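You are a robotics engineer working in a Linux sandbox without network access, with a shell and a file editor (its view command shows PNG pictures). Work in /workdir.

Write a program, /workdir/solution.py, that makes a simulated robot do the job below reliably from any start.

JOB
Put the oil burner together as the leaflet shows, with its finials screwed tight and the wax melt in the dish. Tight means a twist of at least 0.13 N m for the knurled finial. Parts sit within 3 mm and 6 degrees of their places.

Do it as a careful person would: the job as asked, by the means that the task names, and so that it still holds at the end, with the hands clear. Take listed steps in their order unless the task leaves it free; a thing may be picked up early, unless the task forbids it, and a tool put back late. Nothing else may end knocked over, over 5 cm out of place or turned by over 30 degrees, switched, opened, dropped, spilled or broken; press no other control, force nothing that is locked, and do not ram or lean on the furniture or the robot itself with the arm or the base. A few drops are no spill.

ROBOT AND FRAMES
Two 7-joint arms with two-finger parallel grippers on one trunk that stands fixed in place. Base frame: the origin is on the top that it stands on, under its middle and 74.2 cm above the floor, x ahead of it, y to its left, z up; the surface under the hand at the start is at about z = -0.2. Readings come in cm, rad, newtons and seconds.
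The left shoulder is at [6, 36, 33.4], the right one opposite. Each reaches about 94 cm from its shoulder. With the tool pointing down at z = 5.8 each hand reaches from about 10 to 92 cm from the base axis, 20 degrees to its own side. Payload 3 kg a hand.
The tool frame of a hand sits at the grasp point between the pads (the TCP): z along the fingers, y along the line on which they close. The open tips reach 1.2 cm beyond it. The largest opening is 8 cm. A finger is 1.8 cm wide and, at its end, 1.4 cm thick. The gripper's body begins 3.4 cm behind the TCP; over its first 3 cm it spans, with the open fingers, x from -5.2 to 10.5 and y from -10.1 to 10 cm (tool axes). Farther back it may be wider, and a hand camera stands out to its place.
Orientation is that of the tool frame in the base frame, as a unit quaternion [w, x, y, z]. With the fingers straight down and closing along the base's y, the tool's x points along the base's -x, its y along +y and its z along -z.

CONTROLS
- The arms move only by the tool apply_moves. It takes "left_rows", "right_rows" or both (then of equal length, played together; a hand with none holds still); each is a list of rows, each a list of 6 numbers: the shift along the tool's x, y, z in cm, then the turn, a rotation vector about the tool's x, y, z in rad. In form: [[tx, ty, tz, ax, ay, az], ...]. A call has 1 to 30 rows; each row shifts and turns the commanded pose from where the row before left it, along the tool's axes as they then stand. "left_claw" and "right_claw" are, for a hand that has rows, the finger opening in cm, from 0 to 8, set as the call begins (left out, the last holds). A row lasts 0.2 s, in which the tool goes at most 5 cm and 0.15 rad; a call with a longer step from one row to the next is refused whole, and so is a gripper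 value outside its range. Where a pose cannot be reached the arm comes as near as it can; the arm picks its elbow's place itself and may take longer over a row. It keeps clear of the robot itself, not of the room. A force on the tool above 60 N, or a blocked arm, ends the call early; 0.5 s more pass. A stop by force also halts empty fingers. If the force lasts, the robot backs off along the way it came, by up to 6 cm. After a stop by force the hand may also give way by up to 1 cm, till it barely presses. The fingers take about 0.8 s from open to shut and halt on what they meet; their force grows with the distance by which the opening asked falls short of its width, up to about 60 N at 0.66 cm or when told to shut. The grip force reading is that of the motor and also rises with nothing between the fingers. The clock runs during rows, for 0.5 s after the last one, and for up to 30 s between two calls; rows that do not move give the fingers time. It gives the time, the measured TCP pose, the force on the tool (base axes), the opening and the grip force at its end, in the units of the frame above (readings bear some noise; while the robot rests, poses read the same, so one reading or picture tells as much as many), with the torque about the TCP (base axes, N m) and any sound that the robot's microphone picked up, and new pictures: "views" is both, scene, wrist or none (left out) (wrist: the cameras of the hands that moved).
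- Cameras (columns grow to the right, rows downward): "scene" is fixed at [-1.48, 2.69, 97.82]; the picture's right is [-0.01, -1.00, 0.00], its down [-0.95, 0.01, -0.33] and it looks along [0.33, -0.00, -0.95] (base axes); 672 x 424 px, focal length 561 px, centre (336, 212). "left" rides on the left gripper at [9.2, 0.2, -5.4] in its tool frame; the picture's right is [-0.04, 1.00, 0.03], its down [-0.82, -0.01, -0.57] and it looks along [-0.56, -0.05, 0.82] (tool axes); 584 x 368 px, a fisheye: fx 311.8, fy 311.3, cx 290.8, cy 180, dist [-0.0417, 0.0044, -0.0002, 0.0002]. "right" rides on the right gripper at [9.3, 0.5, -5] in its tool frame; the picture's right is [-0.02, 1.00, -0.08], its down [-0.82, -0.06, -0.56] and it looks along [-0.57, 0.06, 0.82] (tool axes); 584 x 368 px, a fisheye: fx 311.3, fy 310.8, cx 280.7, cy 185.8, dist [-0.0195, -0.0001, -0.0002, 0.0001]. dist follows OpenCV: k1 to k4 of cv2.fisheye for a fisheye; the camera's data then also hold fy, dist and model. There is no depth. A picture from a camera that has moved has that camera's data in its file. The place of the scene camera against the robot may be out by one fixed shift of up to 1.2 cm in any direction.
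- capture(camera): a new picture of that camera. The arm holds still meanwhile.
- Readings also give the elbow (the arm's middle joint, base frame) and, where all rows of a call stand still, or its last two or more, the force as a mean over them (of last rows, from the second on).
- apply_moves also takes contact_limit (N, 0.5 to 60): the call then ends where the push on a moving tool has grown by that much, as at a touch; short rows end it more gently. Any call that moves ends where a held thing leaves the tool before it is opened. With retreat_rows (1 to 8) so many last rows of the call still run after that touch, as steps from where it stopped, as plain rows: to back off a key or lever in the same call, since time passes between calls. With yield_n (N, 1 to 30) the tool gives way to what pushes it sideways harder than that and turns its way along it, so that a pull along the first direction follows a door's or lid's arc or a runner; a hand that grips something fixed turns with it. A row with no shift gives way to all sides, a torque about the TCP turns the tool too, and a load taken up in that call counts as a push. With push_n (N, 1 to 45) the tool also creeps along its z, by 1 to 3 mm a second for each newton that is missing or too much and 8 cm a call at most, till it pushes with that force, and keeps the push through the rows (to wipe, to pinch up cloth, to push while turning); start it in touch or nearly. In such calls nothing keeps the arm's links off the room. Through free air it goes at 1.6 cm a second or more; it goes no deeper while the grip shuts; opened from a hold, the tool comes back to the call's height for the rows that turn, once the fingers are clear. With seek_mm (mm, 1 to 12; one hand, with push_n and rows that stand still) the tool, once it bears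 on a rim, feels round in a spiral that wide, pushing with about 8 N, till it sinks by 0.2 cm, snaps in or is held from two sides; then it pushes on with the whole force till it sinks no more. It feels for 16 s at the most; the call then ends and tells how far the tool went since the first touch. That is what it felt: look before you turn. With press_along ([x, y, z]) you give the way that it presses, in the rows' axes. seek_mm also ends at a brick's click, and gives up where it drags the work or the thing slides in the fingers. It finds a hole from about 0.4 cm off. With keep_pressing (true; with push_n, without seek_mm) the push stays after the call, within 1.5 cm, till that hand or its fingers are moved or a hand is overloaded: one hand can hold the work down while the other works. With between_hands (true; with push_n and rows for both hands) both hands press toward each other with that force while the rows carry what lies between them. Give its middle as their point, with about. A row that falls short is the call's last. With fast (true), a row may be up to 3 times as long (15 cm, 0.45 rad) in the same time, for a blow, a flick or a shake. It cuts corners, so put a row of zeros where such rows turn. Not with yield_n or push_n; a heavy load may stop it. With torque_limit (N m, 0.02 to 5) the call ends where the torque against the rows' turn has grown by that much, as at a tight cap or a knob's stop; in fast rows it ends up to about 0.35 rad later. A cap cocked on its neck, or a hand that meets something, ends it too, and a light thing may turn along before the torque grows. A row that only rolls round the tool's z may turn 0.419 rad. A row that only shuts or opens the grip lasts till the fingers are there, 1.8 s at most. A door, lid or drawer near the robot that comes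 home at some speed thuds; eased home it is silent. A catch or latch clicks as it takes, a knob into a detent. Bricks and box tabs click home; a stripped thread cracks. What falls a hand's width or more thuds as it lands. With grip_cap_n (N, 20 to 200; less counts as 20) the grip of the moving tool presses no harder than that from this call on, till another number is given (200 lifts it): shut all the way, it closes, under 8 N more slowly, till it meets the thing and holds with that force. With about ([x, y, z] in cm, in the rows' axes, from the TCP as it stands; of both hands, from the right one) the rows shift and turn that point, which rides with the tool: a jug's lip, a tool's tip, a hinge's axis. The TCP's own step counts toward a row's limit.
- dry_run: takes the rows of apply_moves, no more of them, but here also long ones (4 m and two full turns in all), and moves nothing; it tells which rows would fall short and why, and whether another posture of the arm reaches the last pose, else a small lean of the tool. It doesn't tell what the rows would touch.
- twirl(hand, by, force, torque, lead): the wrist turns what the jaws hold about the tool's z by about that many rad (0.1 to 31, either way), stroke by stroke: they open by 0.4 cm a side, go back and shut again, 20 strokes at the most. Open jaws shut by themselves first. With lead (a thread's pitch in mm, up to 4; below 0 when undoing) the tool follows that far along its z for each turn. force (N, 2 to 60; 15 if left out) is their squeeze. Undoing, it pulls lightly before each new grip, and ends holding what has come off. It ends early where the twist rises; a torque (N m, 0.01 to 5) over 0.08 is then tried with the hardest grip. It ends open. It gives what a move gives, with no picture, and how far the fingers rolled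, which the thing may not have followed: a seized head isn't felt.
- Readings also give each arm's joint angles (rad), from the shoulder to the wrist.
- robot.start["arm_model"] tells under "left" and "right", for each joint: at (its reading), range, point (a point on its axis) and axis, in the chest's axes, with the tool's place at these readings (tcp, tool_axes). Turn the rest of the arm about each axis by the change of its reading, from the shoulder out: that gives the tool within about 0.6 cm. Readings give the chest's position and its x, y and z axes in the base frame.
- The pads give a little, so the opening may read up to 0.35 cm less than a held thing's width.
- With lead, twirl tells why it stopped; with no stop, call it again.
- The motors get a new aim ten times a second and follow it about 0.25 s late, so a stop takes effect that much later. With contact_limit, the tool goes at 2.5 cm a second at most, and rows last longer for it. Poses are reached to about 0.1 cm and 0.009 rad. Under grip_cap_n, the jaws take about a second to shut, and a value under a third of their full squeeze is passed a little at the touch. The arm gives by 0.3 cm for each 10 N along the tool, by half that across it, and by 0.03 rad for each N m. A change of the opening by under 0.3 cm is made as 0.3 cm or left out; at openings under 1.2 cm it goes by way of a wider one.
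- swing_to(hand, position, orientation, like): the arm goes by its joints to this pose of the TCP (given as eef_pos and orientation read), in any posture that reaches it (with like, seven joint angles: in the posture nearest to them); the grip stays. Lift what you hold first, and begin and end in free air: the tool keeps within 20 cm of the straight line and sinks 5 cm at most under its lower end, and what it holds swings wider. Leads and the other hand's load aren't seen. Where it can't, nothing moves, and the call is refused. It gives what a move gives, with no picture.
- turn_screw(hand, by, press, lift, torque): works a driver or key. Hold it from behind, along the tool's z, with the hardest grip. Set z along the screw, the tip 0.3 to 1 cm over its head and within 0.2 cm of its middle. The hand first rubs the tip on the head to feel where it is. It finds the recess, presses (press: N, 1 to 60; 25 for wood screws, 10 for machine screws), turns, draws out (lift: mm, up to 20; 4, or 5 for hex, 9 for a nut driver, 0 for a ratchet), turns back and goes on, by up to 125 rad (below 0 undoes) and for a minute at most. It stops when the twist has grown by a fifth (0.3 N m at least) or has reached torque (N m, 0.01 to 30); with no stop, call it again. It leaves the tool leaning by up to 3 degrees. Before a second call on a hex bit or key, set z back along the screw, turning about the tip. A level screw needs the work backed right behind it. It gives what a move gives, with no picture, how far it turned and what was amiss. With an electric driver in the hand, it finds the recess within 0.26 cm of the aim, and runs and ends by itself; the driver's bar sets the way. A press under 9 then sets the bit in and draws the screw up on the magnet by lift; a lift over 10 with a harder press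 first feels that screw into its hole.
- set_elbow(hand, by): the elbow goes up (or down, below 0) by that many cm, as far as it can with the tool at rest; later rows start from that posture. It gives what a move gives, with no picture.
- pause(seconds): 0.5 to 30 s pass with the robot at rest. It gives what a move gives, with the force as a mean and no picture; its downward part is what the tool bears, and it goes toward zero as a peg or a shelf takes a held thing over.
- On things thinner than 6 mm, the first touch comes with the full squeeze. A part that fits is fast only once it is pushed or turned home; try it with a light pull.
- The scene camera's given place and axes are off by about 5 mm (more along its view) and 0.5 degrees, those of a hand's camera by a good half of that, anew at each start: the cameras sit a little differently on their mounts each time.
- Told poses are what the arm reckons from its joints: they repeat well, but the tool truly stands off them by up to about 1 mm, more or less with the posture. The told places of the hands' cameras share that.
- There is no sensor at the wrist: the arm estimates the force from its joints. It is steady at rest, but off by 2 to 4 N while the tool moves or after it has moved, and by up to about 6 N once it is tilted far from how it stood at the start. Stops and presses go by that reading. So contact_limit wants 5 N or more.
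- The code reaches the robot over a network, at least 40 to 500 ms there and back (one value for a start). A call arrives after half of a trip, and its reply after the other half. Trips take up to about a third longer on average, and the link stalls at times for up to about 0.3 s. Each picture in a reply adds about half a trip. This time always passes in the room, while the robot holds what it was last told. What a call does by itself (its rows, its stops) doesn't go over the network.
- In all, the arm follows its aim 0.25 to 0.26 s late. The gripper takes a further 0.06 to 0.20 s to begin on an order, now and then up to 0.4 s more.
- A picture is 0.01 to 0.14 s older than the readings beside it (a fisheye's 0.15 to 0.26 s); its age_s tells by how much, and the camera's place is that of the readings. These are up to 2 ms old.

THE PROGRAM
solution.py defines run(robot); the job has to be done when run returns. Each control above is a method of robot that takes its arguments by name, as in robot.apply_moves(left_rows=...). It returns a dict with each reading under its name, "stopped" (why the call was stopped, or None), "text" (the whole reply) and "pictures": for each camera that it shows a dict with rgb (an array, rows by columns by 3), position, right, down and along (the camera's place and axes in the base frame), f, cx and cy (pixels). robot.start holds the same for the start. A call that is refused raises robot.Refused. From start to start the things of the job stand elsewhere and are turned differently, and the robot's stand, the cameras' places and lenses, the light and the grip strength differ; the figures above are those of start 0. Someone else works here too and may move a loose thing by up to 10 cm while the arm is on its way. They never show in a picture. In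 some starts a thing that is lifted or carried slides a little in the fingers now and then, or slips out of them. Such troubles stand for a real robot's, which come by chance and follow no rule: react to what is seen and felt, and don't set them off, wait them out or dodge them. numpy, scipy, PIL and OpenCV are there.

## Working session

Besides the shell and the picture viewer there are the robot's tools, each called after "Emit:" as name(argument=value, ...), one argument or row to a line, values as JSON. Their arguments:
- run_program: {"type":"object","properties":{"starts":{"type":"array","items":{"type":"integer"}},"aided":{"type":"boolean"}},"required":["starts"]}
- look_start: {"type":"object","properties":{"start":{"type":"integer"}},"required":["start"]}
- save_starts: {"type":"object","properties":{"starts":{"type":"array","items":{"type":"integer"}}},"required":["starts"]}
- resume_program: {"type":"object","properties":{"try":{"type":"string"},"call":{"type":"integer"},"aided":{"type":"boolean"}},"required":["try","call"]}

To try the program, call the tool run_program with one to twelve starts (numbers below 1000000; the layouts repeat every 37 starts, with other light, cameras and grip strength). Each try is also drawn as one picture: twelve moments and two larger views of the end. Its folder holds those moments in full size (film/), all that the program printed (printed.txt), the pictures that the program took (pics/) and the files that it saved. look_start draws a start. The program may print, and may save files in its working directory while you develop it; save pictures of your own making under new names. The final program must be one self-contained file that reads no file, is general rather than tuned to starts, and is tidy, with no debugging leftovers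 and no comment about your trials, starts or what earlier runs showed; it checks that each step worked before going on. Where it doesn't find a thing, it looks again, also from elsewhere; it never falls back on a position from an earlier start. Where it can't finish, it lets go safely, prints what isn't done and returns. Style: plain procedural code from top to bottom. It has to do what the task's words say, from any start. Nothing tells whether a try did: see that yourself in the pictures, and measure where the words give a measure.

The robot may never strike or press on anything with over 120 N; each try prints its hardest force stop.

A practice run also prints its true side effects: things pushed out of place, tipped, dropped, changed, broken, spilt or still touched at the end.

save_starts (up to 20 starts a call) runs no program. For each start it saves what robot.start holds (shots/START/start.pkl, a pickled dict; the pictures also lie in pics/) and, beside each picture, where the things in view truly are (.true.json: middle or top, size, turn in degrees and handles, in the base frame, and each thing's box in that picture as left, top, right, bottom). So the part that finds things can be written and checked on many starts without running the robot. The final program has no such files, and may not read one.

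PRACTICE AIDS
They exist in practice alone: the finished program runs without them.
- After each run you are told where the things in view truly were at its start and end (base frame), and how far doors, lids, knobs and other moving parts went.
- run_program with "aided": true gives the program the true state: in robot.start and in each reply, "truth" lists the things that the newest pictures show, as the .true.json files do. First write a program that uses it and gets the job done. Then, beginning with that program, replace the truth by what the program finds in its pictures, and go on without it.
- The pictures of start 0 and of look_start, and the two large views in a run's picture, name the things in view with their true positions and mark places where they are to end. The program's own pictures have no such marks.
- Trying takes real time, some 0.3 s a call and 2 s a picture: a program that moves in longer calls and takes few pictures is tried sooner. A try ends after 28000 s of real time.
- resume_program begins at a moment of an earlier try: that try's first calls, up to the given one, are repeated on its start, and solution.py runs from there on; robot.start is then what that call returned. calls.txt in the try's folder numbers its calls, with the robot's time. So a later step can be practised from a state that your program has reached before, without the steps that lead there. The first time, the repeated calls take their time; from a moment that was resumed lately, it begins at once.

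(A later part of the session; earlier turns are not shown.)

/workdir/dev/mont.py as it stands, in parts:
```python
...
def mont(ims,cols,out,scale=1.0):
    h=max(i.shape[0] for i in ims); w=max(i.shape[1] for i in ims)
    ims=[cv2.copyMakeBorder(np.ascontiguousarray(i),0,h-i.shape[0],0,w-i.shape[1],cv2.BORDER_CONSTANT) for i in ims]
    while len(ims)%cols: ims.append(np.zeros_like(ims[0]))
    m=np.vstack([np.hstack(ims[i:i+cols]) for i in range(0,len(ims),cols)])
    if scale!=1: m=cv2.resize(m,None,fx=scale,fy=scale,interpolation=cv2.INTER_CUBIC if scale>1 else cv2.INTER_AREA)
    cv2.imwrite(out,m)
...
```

```bash
cd /workdir && cat dev/e8.py dev/fit0.py dev/fit1.py dev/truth.py dev/mont.py
```

```text
Z=np.array([0,0,1.]); LOG=[]
def snap(robot,h,tag):
    r=robot.capture(camera=h); c=dict(r['pictures'][h]); c.update(tag=tag,hand=h,truth=r.get('truth'))
    if h!='scene': c.update(p=pose(h)[0],R=pose(h)[1],gap=S[h+'_finger_gap'],q=S[h+'_joint angles'])
    LOG.append(c); return r
def posture(h,p,R):
    q=ik(h,np.array(p,float),R,180); q=q[(q[:,5]>.1)&(np.abs(q[:,2])<1)]
    return q[np.argmin(2*q[:,2]**2+.5*q[:,4]**2)]
def path_rows(h,p1,R1):
    p,R=pose(h); q0=np.array(S[h+'_joint angles']); q1=posture(h,p1,R1); t=np.linspace(0,1,201)
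    P,Rs,_,_=fk(h,q0+np.outer(t,q1-q0)); P=P+np.outer(1-t,p-P[0])+np.outer(t,p1-P[-1]); Rs[0]=R; Rs[-1]=R1
    d=np.r_[0,np.cumsum(np.maximum(np.linalg.norm(np.diff(P,axis=0),axis=1)/4.5,Rot.from_matrix(Rs[:-1].transpose(0,2,1)@Rs[1:]).magnitude()/.125))]
    idx=np.minimum(np.searchsorted(d,np.linspace(0,d[-1],int(np.ceil(d[-1]))+1)),200); rows=[]
    for a,b in zip(idx[:-1],idx[1:]): rows+=rows_to(P[a],Rs[a],P[b],Rs[b],4.95,.149)
    return rows,q1
def both(robot,goals):
    R={h:path_rows(h,np.array(p,float),R) for h,(p,R) in goals.items()}; n=max(len(r[0]) for r in R.values())
    for i in range(0,n,30): r=note(robot.apply_moves(**{h+'_rows':(r[0]+[[0]*6]*n)[:n][i:i+30] for h,r in R.items()}))
    for h in R: OUT.append((h,R[h][1].round(2),S[h+'_joint angles'],(pose(h)[0]-goals[h][0]).round(2),n,S['clock'],r['stopped'],'reach' in r['text']))
    time.sleep(.2)
OUT=[]
def look(robot,t,yaw,pitch,d,tag):
    for dp in (0,10,-10,20,-20,30,-30,40,-40):
        R=down(yaw,pitch+dp); p=t-R@(np.array([9.1,0,-5])+np.array([-0.55,0,0.835])*d)
        if p[2]<8 or (p+R@[10.5,0,-6.3])[2]<12: continue
        try: posture('right',p,R)
        except ValueError: continue
        both(robot,{'right':(p,R)}); snap(robot,'right',tag); return

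def run(robot):
  try:
    r=note(robot.start); load_arms(r)
    both(robot,{h:(np.r_[pose(h)[0][:2],38],pose(h)[1]) for h in ('left','right')})
    base=None
    for x,y in ((47,-14),(47,-38),(27,-38),(27,-14)):
        both(robot,{'right':([x,y,34],down(0,25)),'left':([x,y+50,34],down(0,25))})
        for h in ('right','left'):
            for t in snap(robot,h,'survey')['truth']:
                if 'burner base' in t['name']: base=np.array(t['centre'])
    both(robot,{'left':([35,62,48],down(30,0))})
    for yaw,pitch in ((0,25),(60,-15),(120,20),(180,0)):
        look(robot,base,yaw,pitch,19,'base')
    T={}
    for c in LOG:
        for t in c['truth']:
            n=t['name'].split()[-1]
            if n in ('cup','light','shield','ring','column','dish','melt','finial'): T[(n,tuple(np.round(t['centre'])))]=(n,np.array(t['centre']))
    done=set()
    for n,p in sorted(T.values(),key=lambda t:-t[1][1]):
        if n=='column' and n in done: continue
        done.add(n)
        for yaw in ((0,60) if p[0]>30 else (110,170)): look(robot,p,yaw,0,21 if p[1]>base[1]-17 else 17,n)
  finally:
    pickle.dump(LOG,open('log.pkl','wb')); pickle.dump(OUT,open('out.pkl','wb'))
from k import *
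from scipy.optimize import least_squares
from scipy.ndimage import gaussian_filter1d
from mont import mont
Z=np.array([0,0,1.])
def corrected(c,e):
    d=dict(c); R=c['R']; Q=Rot.from_rotvec(R@e[3:6]).as_matrix()
    d['position']=c['position']+R@e[:3]
    for k in ('right','down','along'): d[k]=Q@c[k]
    if len(e)>6: d['f']=c['f']*(1+e[6]); d['fy']=c['fy']*(1+e[7]); d['cx']=c['cx']+e[8]; d['cy']=c['cy']+e[9]
    return d
def base_contour(x,g,eye):
    o=x[:3]; Rz=Rot.from_rotvec([x[4],x[5],0]).as_matrix()@spin(Z,x[3]); e=Rz.T@(eye-o); P=[];N=[];I=[]
    w,Rg,rg,hg,rb,hb,Rr,rr,hr=g
    def add(p,n,i): P.append(p);N.append(np.broadcast_to(n,p.shape));I.append(np.full(len(p),i))
    for k in range(4):
        n=spin(Z,k*np.pi/2)[:,0]; t=np.cross(Z,n)
        add(n*w+np.outer(np.linspace(-3.2,3.2,12),t),t,0)
    a=np.linspace(0,2*np.pi,40,endpoint=False); u=np.c_[np.cos(a),np.sin(a),0*a]; t=np.cross(Z,u)
    c=u*Rg+Z*hg; n=unit(np.cross(t,c-e))
    add(c+n*rg,t,1); add(c-n*rg,t,1)
    far=(u@e<0)[::3]
    add(u[::3]*rb+np.outer(far,Z)*hb,t[::3],2)
    for k in range(3):
        c=spin(Z,k*2*np.pi/3)[:,0]*Rr; n=unit(np.cross(Z,c-e)); l=c+np.outer(np.linspace(0.5,hr-0.3,16),Z)
        add(l+n*rr,Z,3); add(l-n*rr,Z,3)
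        f=np.cross(n,Z); u2=np.array([f*np.cos(b)+n*np.sin(b) for b in (-.6,0,.6)])
        add(c+Z*hr+u2*rr,np.cross(Z,u2),4)
    return np.vstack(P)@Rz.T+o,np.vstack(N)@Rz.T,np.concatenate(I)
def edges(c,P,T,reach):
    uv=project(c,P); t=unit(project(c,P+0.01*T)-uv); n=np.c_[-t[:,1],t[:,0]]
    s=np.arange(-reach-1,reach+1.01,0.25)
    G=(uv[:,None,None]+s[None,:,None,None]*n[:,None,None]+np.array([-1.5,-.5,.5,1.5])[None,None,:,None]*t[:,None,None]).astype(np.float32)
    im=np.sqrt(c['rgb'].astype(np.float32))
    v=cv2.remap(im,G[...,0].reshape(len(P),-1),G[...,1].reshape(len(P),-1),cv2.INTER_CUBIC).reshape(len(P),len(s),4,3).mean(2)
    g=np.linalg.norm(gaussian_filter1d(v,2,axis=1,order=1),axis=2)*4
    pk=(g[:,1:-1]>=g[:,:-2])&(g[:,1:-1]>g[:,2:])
    i=np.argmax(pk*np.sqrt(g[:,1:-1])*np.exp(-.5*(s[1:-1]/reach*1.3)**2),1)+1; k=np.arange(len(P))
    a,b,d=g[k,i-1],g[k,i],g[k,i+1]; off=s[i]+.25*np.clip(.5*(a-d)/(a-2*b+d-1e-9),-1,1)
    H,W=im.shape[:2]; w=np.clip(b/0.6,0,1)*(uv>4).all(1)*(uv[:,0]<W-5)*(uv[:,1]<H-5)
    return uv+off[:,None]*n,n,w
def fit(V,x,free,reaches):
    x=x.copy()
    for reach in reaches:
        obs=[]
        for c in V:
            d=corrected(c,x[15:]); P,T,I=base_contour(x[:6],x[6:15],d['position']); obs.append(edges(d,P,T,reach))
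        def res(y):
            z=x.copy(); z[free]=y; o=[]
            for c,(uv,n,w) in zip(V,obs):
                d=corrected(c,z[15:]); o.append(w*((project(d,base_contour(z[:6],z[6:15],d['position'])[0])-uv)*n).sum(1))
            return np.concatenate(o)
        r=least_squares(res,x[free],loss='cauchy',f_scale=max(.3,reach/6),x_scale='jac',max_nfev=6); x[free]=r.x
    R=r.fun.reshape(len(V),-1)
    return x,np.median(np.abs(R),1),[np.median(np.abs(R[:,I==i])).round(2) for i in range(5)]
if __name__=='__main__':
    np.set_printoptions(precision=3,suppress=True,linewidth=200)
    L=pickle.load(open('../runs/005_start0/log.pkl','rb')); V=L[:14]
    x=np.r_[29.2,5,1.8,np.radians(3),0,0, 5.95,2.75,.15,.15,.7,.4,4.7,.25,8.9, np.zeros(10)]
    x,a,b=fit(V,x,[0,1,2,3,15,16,17],[12,10,8]); print(x,a,b)
    x,a,b=fit(V,x,[0,1,2,3]+list(range(6,21)),[8,5,3,2,2]); print(x,a,b)
    x2,a,b=fit(V,x,list(range(25)),[2,2]); print(x2,a,b)
    np.save('x0.npy',x)
    ims=[]
    for c in [V[i] for i in (1,4,7,13)]:
        d=corrected(c,x[15:]); im=cv2.resize(c['rgb'],None,fx=2.5,fy=2.5,interpolation=cv2.INTER_CUBIC)
        for p in project(d,base_contour(x[:6],x[6:15],d['position'])[0]): cv2.circle(im,tuple(np.round(p*2.5+.75).astype(int)),1,(255,0,0),-1)
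        ims.append(im[30:730,270:1000][::-1,::-1,::-1])
    mont(ims[1:3],2,'../v/a.png')
    for c in V:
        y,a,b=fit([c],x,[0,1,2],[2]); print((y-x)[:3],a,c['q'])
from fit0 import *
np.set_printoptions(precision=3,suppress=True,linewidth=200)
e=np.load('x0.npy')[15:21]
L=pickle.load(open('../runs/007_start0/log.pkl','rb'))
V=[corrected(c,e) for c in L if c['tag']=='ring']
def cont(x,eye):
    o=x[:3]; yaw,Ro,Ri,Rl,rl,rh,th=x[3:]; P=[];T=[]
    def circ(c,r,a,inner):
        u=np.c_[np.cos(a),np.sin(a),0*a]; p=c+r*u; facing=((eye-p)*u).sum(1)*(-1 if inner else 1)>0
        P.append(p-np.outer(facing,Z)*th); T.append(np.cross(Z,u))
    circ(o,Ri,np.linspace(0,6.2,40),True)
    for k in range(3):
        a=yaw+k*2*np.pi/3; c=o+Rl*spin(Z,a)[:,0]
        circ(o,Ro,a+np.linspace(.3,1.8,12),False); circ(c,rl,a+np.linspace(-2,2,12),False); circ(c,rh,np.linspace(0,5.7,10),True)
    return np.vstack(P),np.vstack(T)
x=np.r_[37.1,24.3,2,np.radians(179),3.6,2.2,4.5,1.0,.4,.4]
for reach,free in ((12,[0,1,2,3]),(8,[0,1,2,3]),(8,range(9)),(5,range(10)),(3,range(10)),(2,range(10))):
    free=list(free); obs=[edges(c,*cont(x,c['position']),reach) for c in V]
    def res(y):
        z=x.copy(); z[free]=y
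        return np.concatenate([w*((project(c,cont(z,c['position'])[0])-uv)*n).sum(1) for c,(uv,n,w) in zip(V,obs)])
    r=least_squares(res,x[free],loss='cauchy',f_scale=reach/6); x[free]=r.x
print(x,np.degrees(x[3]),np.median(np.abs(r.fun)))
ims=[virtual(c,x[:3],6,400)[:,:,::-1] for c in V]+[c['rgb'][::-1,::-1,::-1][:,92:492] for c in L if c['tag'] in('column over','shield over','shield done')][:4]+[c['rgb'][::-1,::-1,::-1][:,92:492] for c in L if c['tag']=='pre'][3:4]
mont(ims,4,'../v/a.png')
import json
def things(s):
    out=[];seen=set()
    for c in ['scene','left','right']:
        for x in json.load(open(f'/workdir/shots/{s}/pics/000_{c}.true.json'))['things']:
            k=(x['name'],tuple(x['centre']))
            if k not in seen: seen.add(k); out.append(x)
    return out
import cv2,glob,sys,numpy as np
def mont(ims,cols,out,scale=1.0):
    h=max(i.shape[0] for i in ims); w=max(i.shape[1] for i in ims)
    ims=[cv2.copyMakeBorder(np.ascontiguousarray(i),0,h-i.shape[0],0,w-i.shape[1],cv2.BORDER_CONSTANT) for i in ims]
    while len(ims)%cols: ims.append(np.zeros_like(ims[0]))
    m=np.vstack([np.hstack(ims[i:i+cols]) for i in range(0,len(ims),cols)])
    if scale!=1: m=cv2.resize(m,None,fx=scale,fy=scale,interpolation=cv2.INTER_CUBIC if scale>1 else cv2.INTER_AREA)
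    cv2.imwrite(out,m)
if __name__=='__main__':
    run,cols,scale=sys.argv[1],int(sys.argv[2]),float(sys.argv[3])
    d=sorted(glob.glob(f'/workdir/runs/{int(run):03d}_*'))[0]
    f=[x for x in sorted(glob.glob(d+'/pics/*.png'),key=lambda x:int(x.split('/')[-1].split('_')[0])) if '/000_' not in x]
    if len(sys.argv)>4:
        if ':' in sys.argv[4]: f=eval('f['+sys.argv[4]+']')
        else: f=[x for x in f if str(int(x.split('/')[-1].split('_')[0])) in sys.argv[4:]]
    ims=[]
    for x in f:
        im=cv2.imread(x)
        if 'scene' not in x: im=im[::-1,::-1].copy()
        cv2.putText(im,x.split('/')[-1][:-4],(20,im.shape[0]-8),0,0.5,(0,255,255),1); ims.append(im)
    mont(ims,cols,'/workdir/v/a.png',scale)
```

```bash
cd /workdir; cat dev/e4h.py; python3 - <<'E'
import pickle,sys
sys.path.insert(0,'dev')
from mont import mont
L=pickle.load(open('runs/012_start8/log.pkl','rb'))
print([ (c['tag'],c['hand']) for c in L]); print({k:v for k,v in L[0].items() if k not in('rgb','truth')})
for t in L[0]['truth']: print(t)
mont([c['rgb'][::-1,::-1,::-1] for c in L[:12]],3,'v/a.png')
mont([c['rgb'][::-1,::-1,::-1] for c in L[12:]],4,'v/b.png',.8)
E
```

```text
Z=np.array([0,0,1.])
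LOG=[]
TR={}
B=np.array([29.221,5.005,2.106]); BY=0.051
def snap(robot,h,tag):
    r=robot.capture(camera=h); c=dict(r['pictures'][h]); c.update(tag=tag,hand=h,p=pose(h)[0],R=pose(h)[1],gap=S[h+'_finger_gap'],q=S[h+'_joint angles'],truth=r.get('truth')); LOG.append(c); return r
def view(robot,h,target,dist,yaw,pitch,tag):
    R=down(yaw,pitch)
    p=np.array(target,float)-R@(np.array([9.25,0.3,-5.2])+np.array([-0.5,0,0.866])*dist)
    if swing(robot,h,p,R): note(robot.pause(seconds=0.5)); return snap(robot,h,tag)
def show(tag,h,r=None):
    extra=[l for l in r['text'].split('\n') if not l.startswith(('left_','right_','chest','clock','right joints','left joints'))] if r else ''
    print(tag,S['clock'],S[h+'_eef_pos'],'F',S[h+'_wrist_force'],'M',S[h+'_moment'],'g',S[h+'_finger_gap'],S[h+'_finger_force'],extra)
def tr(robot,*names):
    r=snap(robot,'left','obs')
    print('   T',[(t['name'].split()[-1],t['centre'],t['tilt'],t['yaw']) for t in r['truth'] if any(n in t['name'] for n in names)])
def claw(robot,h,g,**kw):
    return note(robot.apply_moves(**{h+'_rows':[[0]*6],h+'_claw':g},**kw))
def exact(robot,h,p,R,**kw):
    r=go(robot,h,p,R,**kw)
    for i in range(4):
        if np.linalg.norm((pose(h)[0]-p)[:2])<0.035: break
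        r=go(robot,h,p,R)
    return r
def pick(robot,h,p,R,g0,cap=25):
    p=np.array(p,float)
    go(robot,h,np.r_[pose(h)[0][:2],22]); swing(robot,h,np.r_[p[:2],20],R); exact(robot,h,p+3*Z,R,claw=g0); exact(robot,h,p,R,step=1)
    r=claw(robot,h,0,grip_cap_n=cap); show('grip',h,r)
    r=go(robot,h,np.r_[p[:2],20],step=3); show('lift',h,r)
def show(tag,h,r=None,*names):
    extra=[l[:60] if l.startswith('stopped in') else l for l in r['text'].split('\n') if not l.startswith(('left_','right_','chest','clock','right joints','left joints','stops so'))] if r else ''
    p=pose(h)[0]
    print(tag,S['clock'],S[h+'_eef_pos'],'F',S[h+'_wrist_force'],'g',S[h+'_finger_gap'],S[h+'_finger_force'],extra,[(t['centre'],t['tilt'],t['yaw']) for t in r.get('truth',[]) if any(n in t['name'] for n in names) and np.hypot(*(t['centre']-p)[:2])<3])
def rod(k): return B+4.49*spin(Z,BY+k*2*np.pi/3)[:,0]+8.49*Z
def side(robot,h,n):
    swing(robot,h,[33,-3,21],down(90)); snap(robot,'left',n+' side')
def obs(robot): view(robot,'left',[33,-3,20],24,-90,-60,'obs')
def setdown(robot,h,n,p,R,z0,z1,x=np.zeros(3),open_=True,press=0):
    go(robot,h,np.r_[p[:2],19]+x*.4,R); go(robot,h,np.r_[p[:2],max(z0,9)]+x*.3,R,step=2); exact(robot,h,np.r_[p[:2],z0],R,step=1); snap(robot,h,n+' over')
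    r=go(robot,h,np.r_[p[:2],z1],R,step=.15,contact_limit=6); show(n+' set',h,r,n)
    if press: r=note(robot.apply_moves(**{h+'_rows':[[0]*6]*6},push_n=press)); show(n+' push',h,r,n)
    if open_:
        r=claw(robot,h,min(8,S[h+'_finger_gap']+.8)); show('open',h,r,n)
        go(robot,h,pose(h)[0]+5*Z+x*.3,R,step=1.5); go(robot,h,np.r_[p[:2],18],R); r=snap(robot,h,n+' done'); show('done',h,r,n,'base')
def pick(robot,h,p,R,g0,cap=25):
    p=np.array(p,float)
    go(robot,h,np.r_[pose(h)[0][:2],20])
    if not swing(robot,h,np.r_[p[:2],18],R): go(robot,h,np.r_[p[:2],18],R)
    go(robot,h,p+7*Z,R,claw=g0); snap(robot,h,'pre'); go(robot,h,p+2*Z,R); exact(robot,h,p,R,step=1)
    r=claw(robot,h,0,grip_cap_n=cap); show('grip',h,r)
    r=go(robot,h,np.r_[p[:2],21],step=3); snap(robot,h,'held')
[('survey', 'right'), ('survey', 'left'), ('survey', 'right'), ('survey', 'left'), ('survey', 'right'), ('survey', 'left'), ('survey', 'right'), ('survey', 'left'), ('base', 'right'), ('base', 'right'), ('base', 'right'), ('base', 'right'), ('column', 'right'), ('column', 'right'), ('ring', 'right'), ('ring', 'right'), ('finial', 'right'), ('finial', 'right'), ('cup', 'right'), ('cup', 'right'), ('light', 'right'), ('light', 'right'), ('melt', 'right'), ('melt', 'right'), ('dish', 'right'), ('dish', 'right'), ('finial', 'right'), ('shield', 'right'), ('shield', 'right')]
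{'position': array([ 41.13, -13.5 ,  42.2 ]), 'right': array([-0.0241,  0.999 ,  0.0383]), 'down': array([0.9825, 0.0165, 0.1852]), 'along': array([ 0.1843,  0.0421, -0.982 ]), 'f': 319.4, 'cx': 294.2, 'cy': 190.1, 'fy': 318.9, 'dist': array([ 0.0015,  0.0017,  0.0056, -0.0001]), 'model': 'fisheye', 'age_s': 0.206, 'tag': 'survey', 'hand': 'right', 'p': array([ 47.  , -14.06,  34.07]), 'R': array([[-0.90761965,  0.        , -0.41979348],
       [ 0.        ,  1.        ,  0.        ],
       [ 0.41979348,  0.        , -0.90761965]]), 'gap': 8.0, 'q': [-0.113, -0.012, 0.529, 2.018, 0.176, 1.536, 0.372]}
{'name': 'candle cup', 'centre': [26.8, -8.7, 1.4], 'size': [4.3, 4.3, 1.7], 'yaw': -54.0, 'tilt': 0, 'foot_top_z': [0.6, 2.3]}
{'name': 'pink tea light', 'centre': [10.1, -11.1, 0.5], 'size': [3.6, 3.6, 1.6], 'yaw': 153.0, 'tilt': 0, 'foot_top_z': [-0.3, 1.3]}
{'name': 'glass wind shield', 'centre': [30.1, -31.9, 2.3], 'size': [5.1, 5.1, 5.3], 'yaw': 78.0, 'tilt': 0, 'foot_top_z': [-0.3, 5.0]}
{'name': 'brass dish ring', 'centre': [36.1, 24.0, 1.7], 'size': [10.1, 9.3, 0.4], 'yaw': -98.0, 'tilt': 0, 'foot_top_z': [1.5, 1.9]}
{'name': 'wooden column', 'centre': [23.7, 18.0, 4.2], 'size': [1.5, 1.5, 7.2], 'yaw': 126.0, 'tilt': 0, 'foot_top_z': [0.6, 7.8]}
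{'name': 'wooden column', 'centre': [22.8, 24.2, 4.2], 'size': [1.5, 1.5, 7.2], 'yaw': 84.0, 'tilt': 0, 'foot_top_z': [0.6, 7.8]}
{'name': 'wooden column', 'centre': [25.7, 29.0, 4.2], 'size': [1.5, 1.5, 7.2], 'yaw': -59.0, 'tilt': 0, 'foot_top_z': [0.6, 7.8]}
{'name': 'ceramic dish', 'centre': [29.1, -18.4, 1.6], 'size': [5.6, 5.6, 2.0], 'yaw': 87.0, 'tilt': 0, 'foot_top_z': [0.6, 2.6]}
{'name': 'lavender wax melt', 'centre': [33.0, -11.2, 1.4], 'size': [3.1, 3.1, 1.7], 'yaw': -52.0, 'tilt': 0, 'foot_top_z': [0.6, 2.3]}
{'name': 'knurled finial', 'centre': [35.5, -4.5, 1.6], 'size': [2.0, 2.0, 2.1], 'yaw': -93.0, 'tilt': 0, 'foot_top_z': [0.6, 2.7]}
{'name': 'knurled finial', 'centre': [21.0, -29.1, 0.7], 'size': [2.0, 2.0, 2.1], 'yaw': -124.0, 'tilt': 0, 'foot_top_z': [-0.3, 1.8]}
{'name': 'knurled finial', 'centre': [16.1, -23.7, 1.6], 'size': [2.0, 2.0, 2.1], 'yaw': -148.0, 'tilt': 0, 'foot_top_z': [0.6, 2.7]}
{'name': 'oil burner leaflet', 'centre': [55.8, -0.4, 12.9], 'size': [42.0, 19.3, 26.5], 'yaw': -94.0, 'tilt': 0, 'foot_top_z': [-0.3, 26.2]}
{'name': 'deodorant can', 'centre': [62.4, 32.9, 8.0], 'size': [4.8, 4.8, 16.6], 'yaw': -146.0, 'tilt': 0, 'foot_top_z': [-0.3, 16.2]}
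{'name': 'blue t-shirt', 'centre': [44.4, 50.7, 2.5], 'corners': [[35.8, 59.0, 1.0], [42.2, 39.7, 0.8], [55.8, 45.2, 0.4], [45.5, 60.6, 3.4]], 'top_z': 7.0, 'own_corners': [[38.3, 52.8, -0.2], [40.6, 44.0, -0.2], [43.5, 41.1, -0.2], [40.5, 59.1, -0.2]], 'lies_open': 0.2, 'neck': [54.3, 48.0, -0.1]}
{'name': 'laundry detergent', 'centre': [51.5, -42.6, 14.0], 'size': [16.5, 9.2, 28.6], 'yaw': -15.0, 'tilt': 0, 'foot_top_z': [-0.3, 28.3], 'handles': [[58.0, -44.3, 15.9]]}
```

View /workdir/v/a.png

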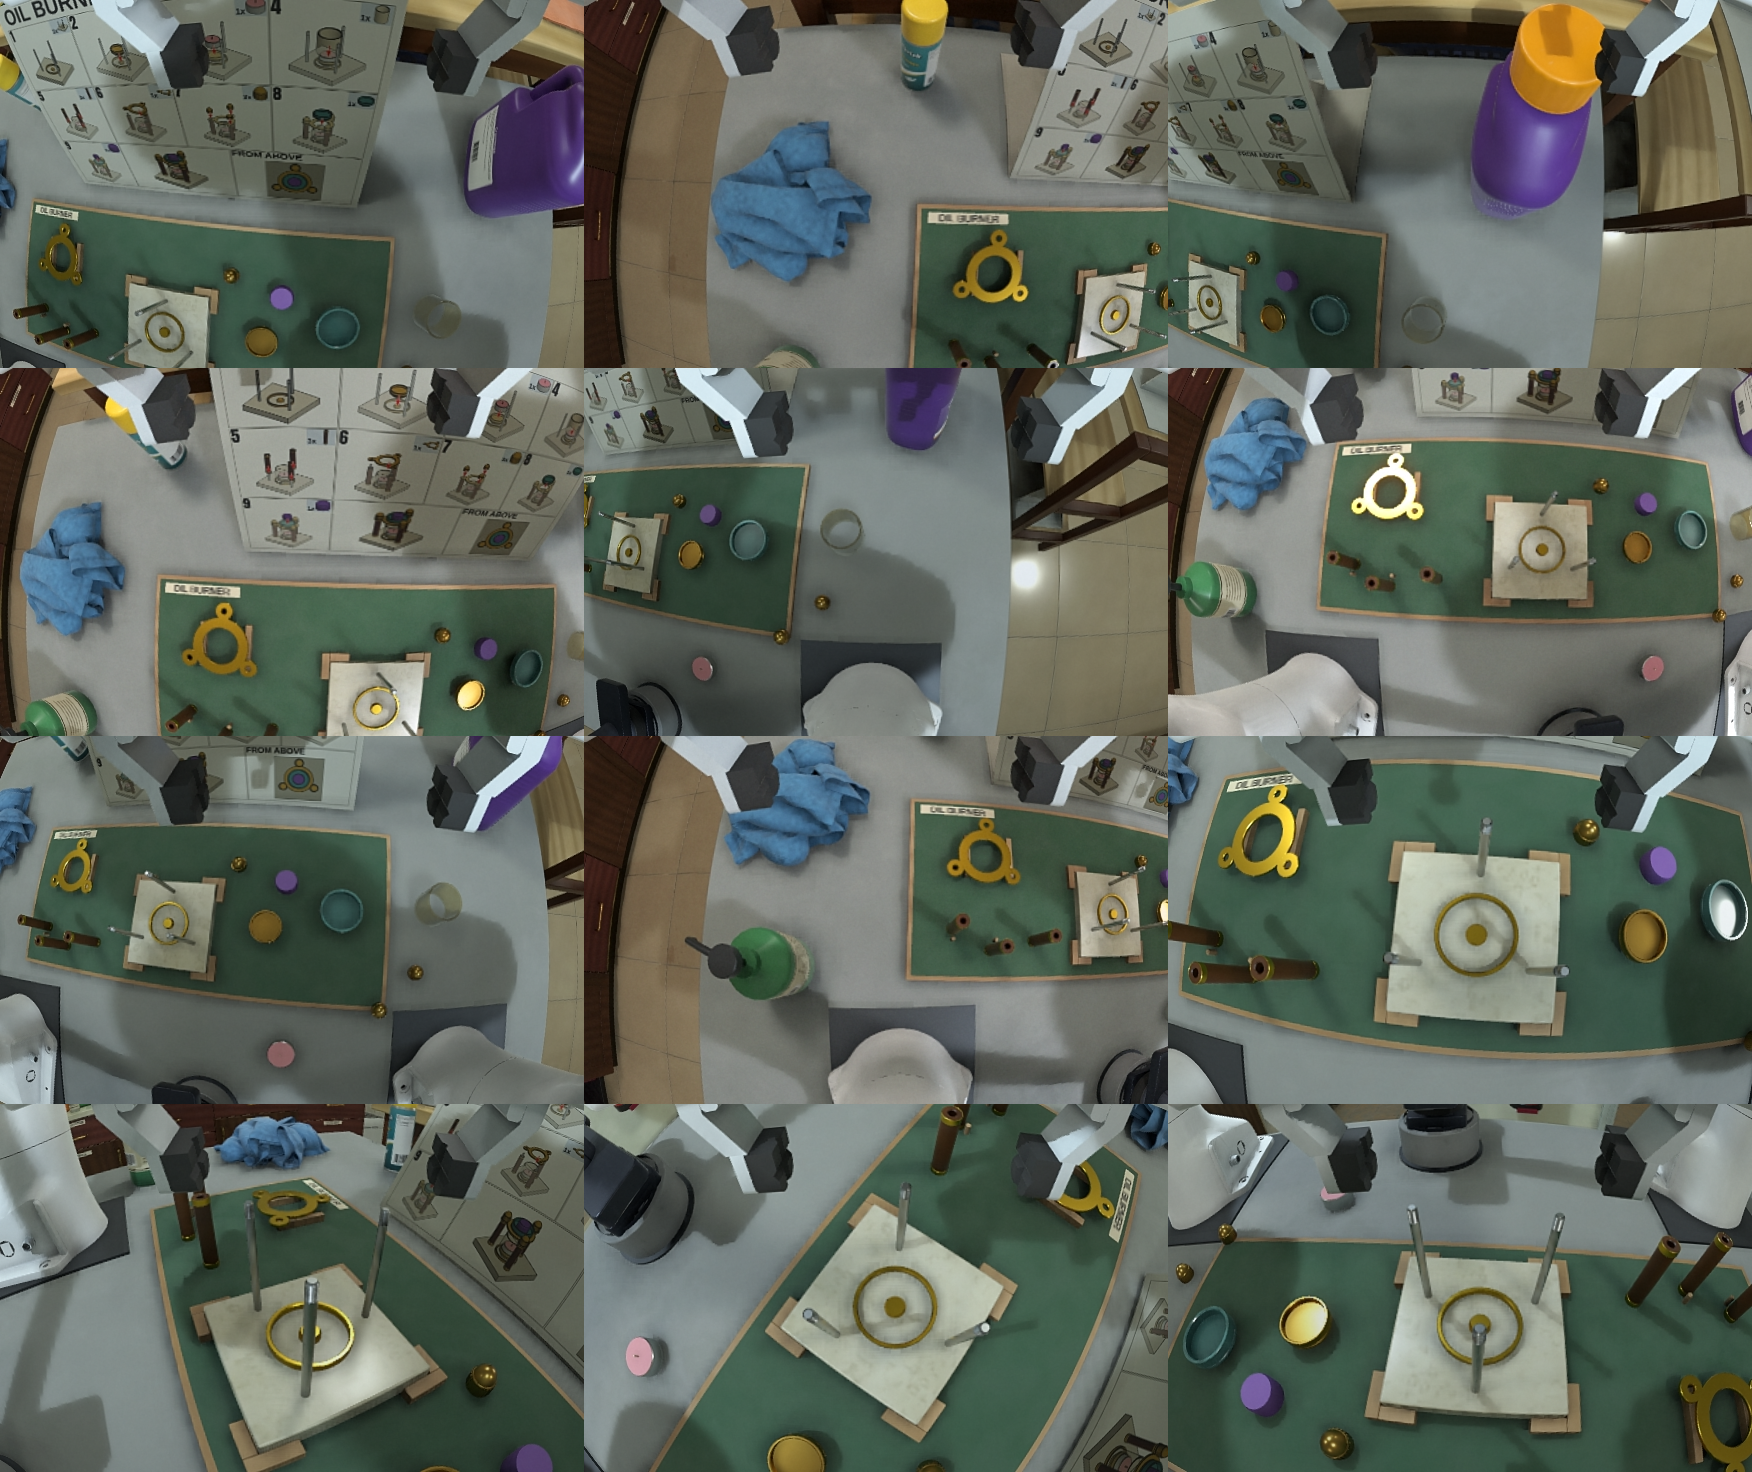

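View /workdir/v/b.png

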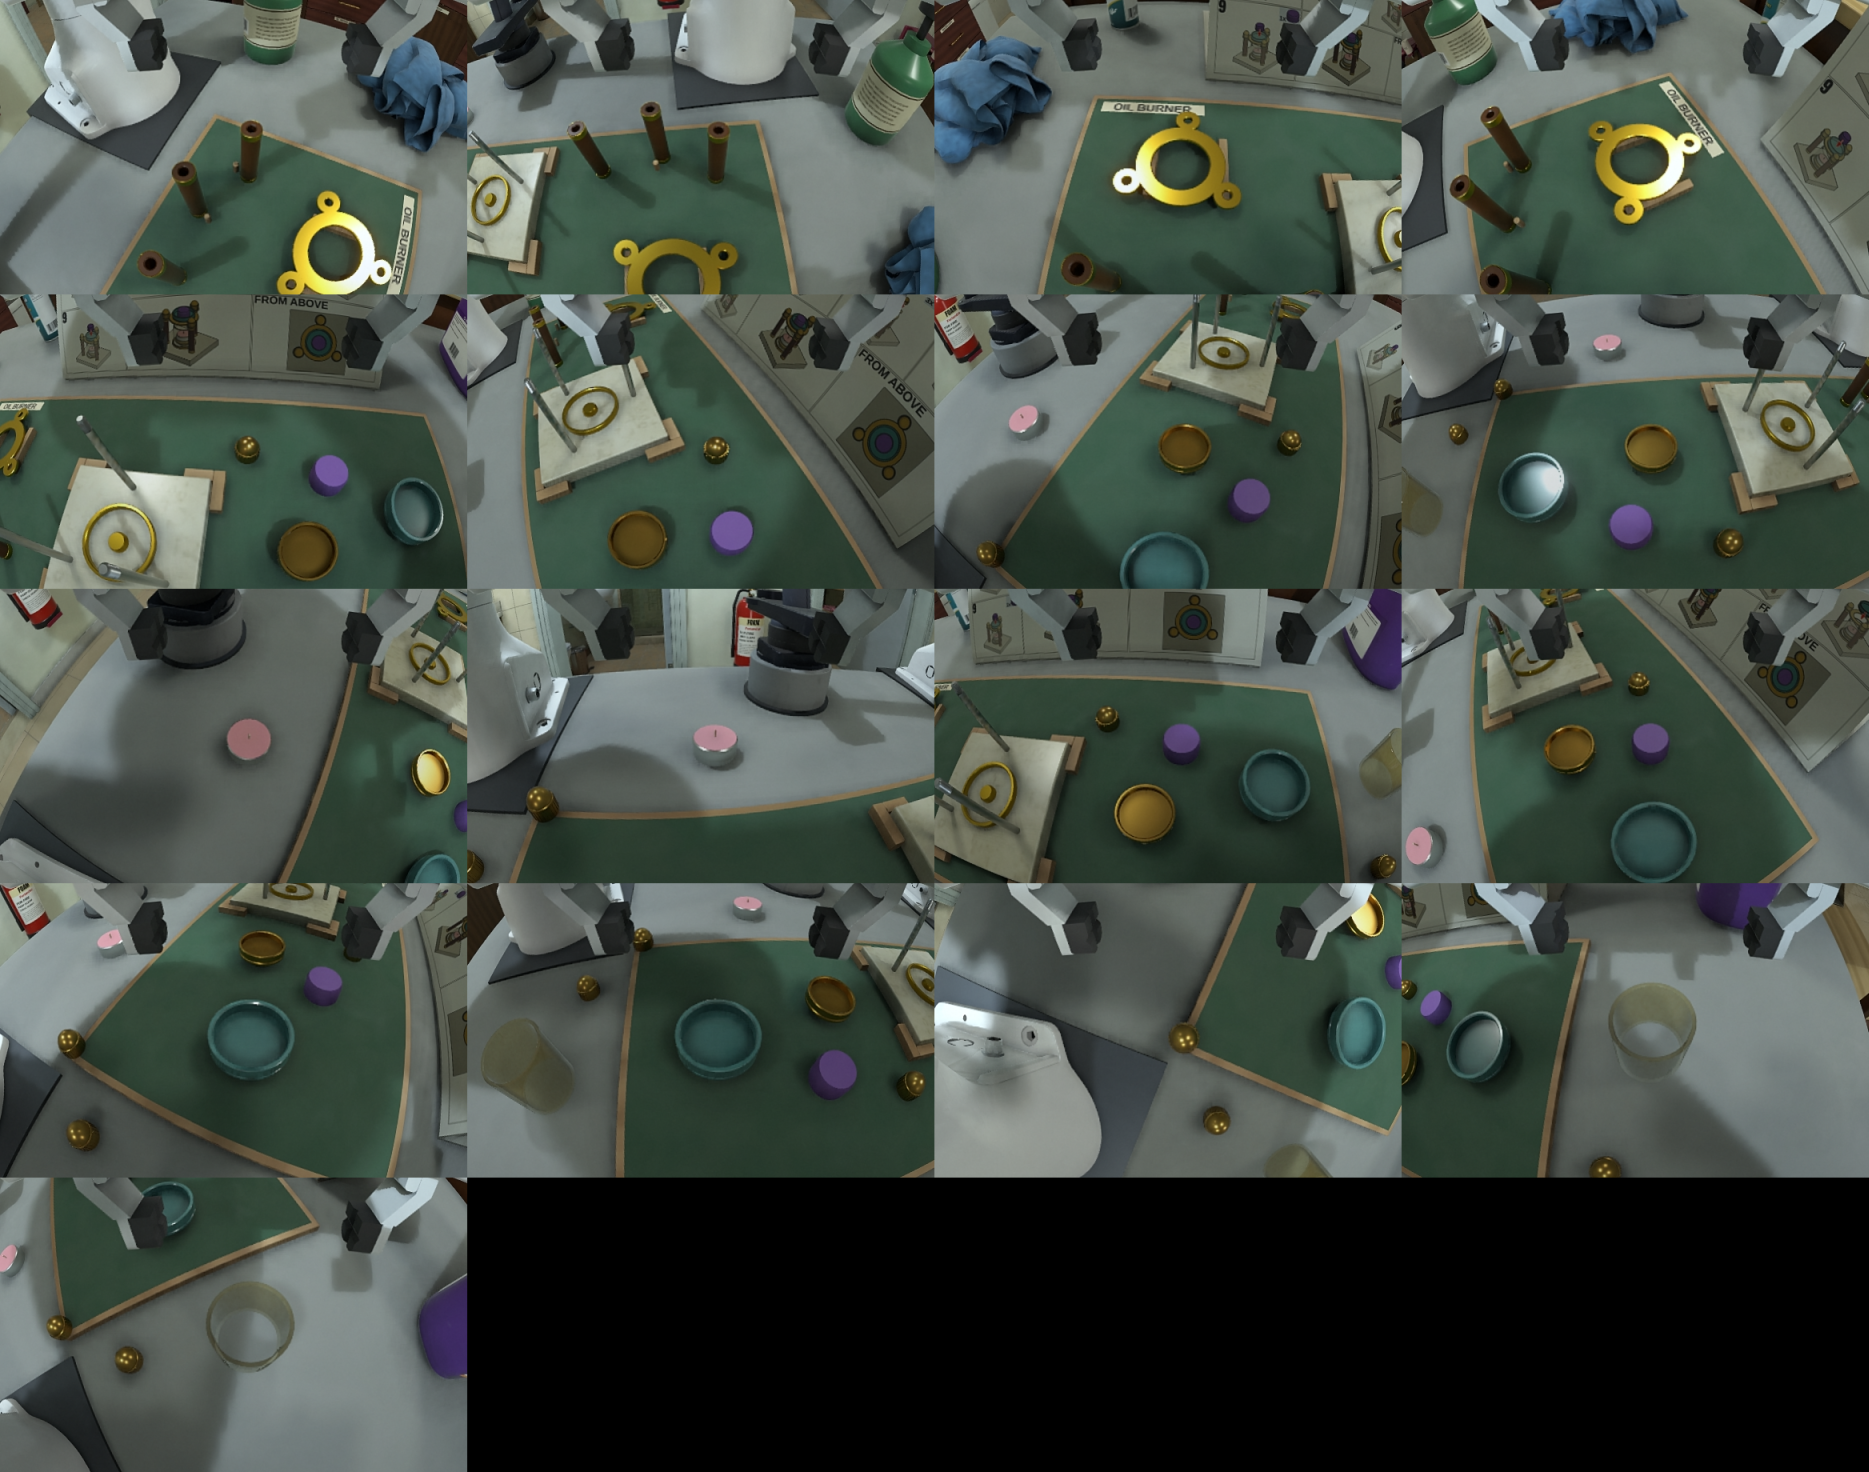

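```bash
cd /workdir && cat > dev/data.py <<'E'
import pickle,glob,numpy as np
def sets():
    out={}
    for d in sorted(glob.glob('/workdir/runs/01[12]_start*')):
        out[int(d.split('start')[1])]=pickle.load(open(d+'/log.pkl','rb'))
    return dict(sorted(out.items()))
KIND={'candle cup':'cup','tea light':'light','wind shield':'shield','dish ring':'ring','wooden column':'column','ceramic dish':'dish','wax melt':'melt','finial':'finial','burner base':'base','leaflet':'leaflet'}
def kind(n):
    for k,v in KIND.items():
        if k in n: return v
    return n
def truth(L):
    T={}
    for c in L:
        for t in c.get('truth') or []:
            k=kind(t['name'])
            if not any(np.linalg.norm(np.array(t['centre'])-u['centre'])<1 for u in T.get(k,[])): T.setdefault(k,[]).append(t)
    return T
E
cd dev && python3 - <<'E'
from data import *
from mont import mont
import cv2
D=sets(); ims=[]
for s,L in D.items():
    im=L[6]['rgb'][::-1,::-1,::-1].copy(); cv2.putText(im,str(s),(10,30),0,1,(0,0,255),2); ims.append(im)
    T=truth(L); print(s,len(L),{k:len(v) for k,v in T.items()})
mont(ims,4,'../v/a.png',.8)
E
```

```text
0 31 {'cup': 1, 'light': 1, 'shield': 1, 'ring': 1, 'column': 3, 'dish': 1, 'melt': 1, 'finial': 3, 'blue t-shirt': 1, 'leaflet': 1, 'starch box': 1, 'laundry detergent': 1, 'wrapped toilet roll': 1, 'green work board': 1, 'base': 1}
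1 8 {'cup': 1, 'light': 1, 'shield': 1, 'ring': 1, 'column': 3, 'dish': 1, 'melt': 1, 'finial': 3, 'leaflet': 1, 'spray bottle trigger': 1, 'blue t-shirt': 1, 'spray bottle': 1, 'green work board': 1, 'sealed water bottle': 1, 'base': 1}
2 12 {'cup': 1, 'light': 1, 'shield': 1, 'ring': 1, 'column': 3, 'dish': 1, 'melt': 1, 'finial': 3, 'leaflet': 1, 'blue t-shirt': 1, 'green work board': 1, 'base': 1, 'spray bottle': 1}
4 12 {'cup': 1, 'light': 1, 'shield': 1, 'ring': 1, 'column': 3, 'dish': 1, 'melt': 1, 'finial': 3, 'light bulb': 1, 'leaflet': 1, 'blue t-shirt': 1, 'spray bottle': 1, 'green work board': 1, 'base': 1}
8 29 {'cup': 1, 'light': 1, 'shield': 1, 'ring': 1, 'column': 3, 'dish': 1, 'melt': 1, 'finial': 3, 'leaflet': 1, 'deodorant can': 1, 'blue t-shirt': 1, 'laundry detergent': 1, 'green work board': 1, 'base': 1, 'hand soap dispenser': 1}
10 12 {'cup': 1, 'light': 1, 'shield': 1, 'ring': 1, 'column': 3, 'dish': 1, 'melt': 1, 'finial': 3, 'spray bottle': 1, 'leaflet': 1, 'blue t-shirt': 1, 'deodorant can': 1, 'light bulb': 1, 'spray bottle trigger': 1, 'base': 1, 'green work board': 1}
13 29 {'cup': 1, 'light': 1, 'shield': 1, 'ring': 1, 'column': 3, 'dish': 1, 'melt': 1, 'finial': 3, 'leaflet': 1, 'blue t-shirt': 1, 'green work board': 1, 'base': 1, 'wrapped toilet roll': 1}
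16 9 {'cup': 1, 'light': 1, 'shield': 1, 'ring': 1, 'column': 3, 'dish': 1, 'melt': 1, 'finial': 3, 'leaflet': 1, 'blue t-shirt': 1, 'spray bottle': 1, 'green work board': 1, 'cleanser dispenser': 1, 'wash powder box': 1, 'base': 1}
17 12 {'cup': 1, 'light': 1, 'shield': 1, 'ring': 1, 'column': 3, 'dish': 1, 'melt': 1, 'finial': 3, 'cleanser dispenser': 1, 'leaflet': 1, 'blue t-shirt': 1, 'deodorant can': 1, 'green work board': 1, 'base': 1}
18 28 {'cup': 1, 'light': 1, 'shield': 1, 'ring': 1, 'column': 3, 'dish': 1, 'melt': 1, 'finial': 3, 'leaflet': 1, 'blue t-shirt': 1, 'wrapped toilet roll': 1, 'spray bottle': 1, 'sealed shampoo bottle': 1, 'green work board': 1, 'base': 1}
21 31 {'cup': 1, 'light': 1, 'shield': 1, 'ring': 1, 'column': 3, 'dish': 1, 'melt': 1, 'finial': 3, 'leaflet': 1, 'blue t-shirt': 1, 'green work board': 1, 'base': 1, 'wash powder box': 1, 'light bulb': 1}
24 30 {'cup': 1, 'light': 1, 'shield': 1, 'ring': 1, 'column': 3, 'dish': 1, 'melt': 1, 'finial': 3, 'leaflet': 1, 'blue t-shirt': 1, 'spray bottle': 1, 'green work board': 1, 'wash powder box': 1, 'base': 1}
30 29 {'cup': 1, 'light': 1, 'shield': 1, 'ring': 1, 'column': 3, 'dish': 1, 'melt': 1, 'finial': 3, 'leaflet': 1, 'blue t-shirt': 1, 'spray bottle': 1, 'wash powder box': 1, 'wrapped toilet roll': 1, 'green work board': 1, 'base': 1}
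33 29 {'cup': 1, 'light': 1, 'shield': 1, 'ring': 1, 'column': 3, 'dish': 1, 'melt': 1, 'finial': 3, 'leaflet': 1, 'blue t-shirt': 1, 'spray bottle trigger': 1, 'hand soap dispenser': 1, 'wrapped toilet roll': 1, 'sealed water bottle': 1, 'base': 1, 'green work board': 1}
52 29 {'cup': 1, 'light': 1, 'shield': 1, 'ring': 1, 'column': 3, 'dish': 1, 'melt': 1, 'finial': 3, 'leaflet': 1, 'blue t-shirt': 1, 'spray bottle': 1, 'green work board': 1, 'spray bottle trigger': 1, 'wrapped toilet roll': 1, 'base': 1}
56 29 {'cup': 1, 'light': 1, 'shield': 1, 'ring': 1, 'column': 3, 'dish': 1, 'melt': 1, 'finial': 3, 'leaflet': 1, 'blue t-shirt': 1, 'green work board': 1, 'base': 1, 'light bulb': 1, 'sealed shampoo bottle': 1, 'wash powder box': 1}
```

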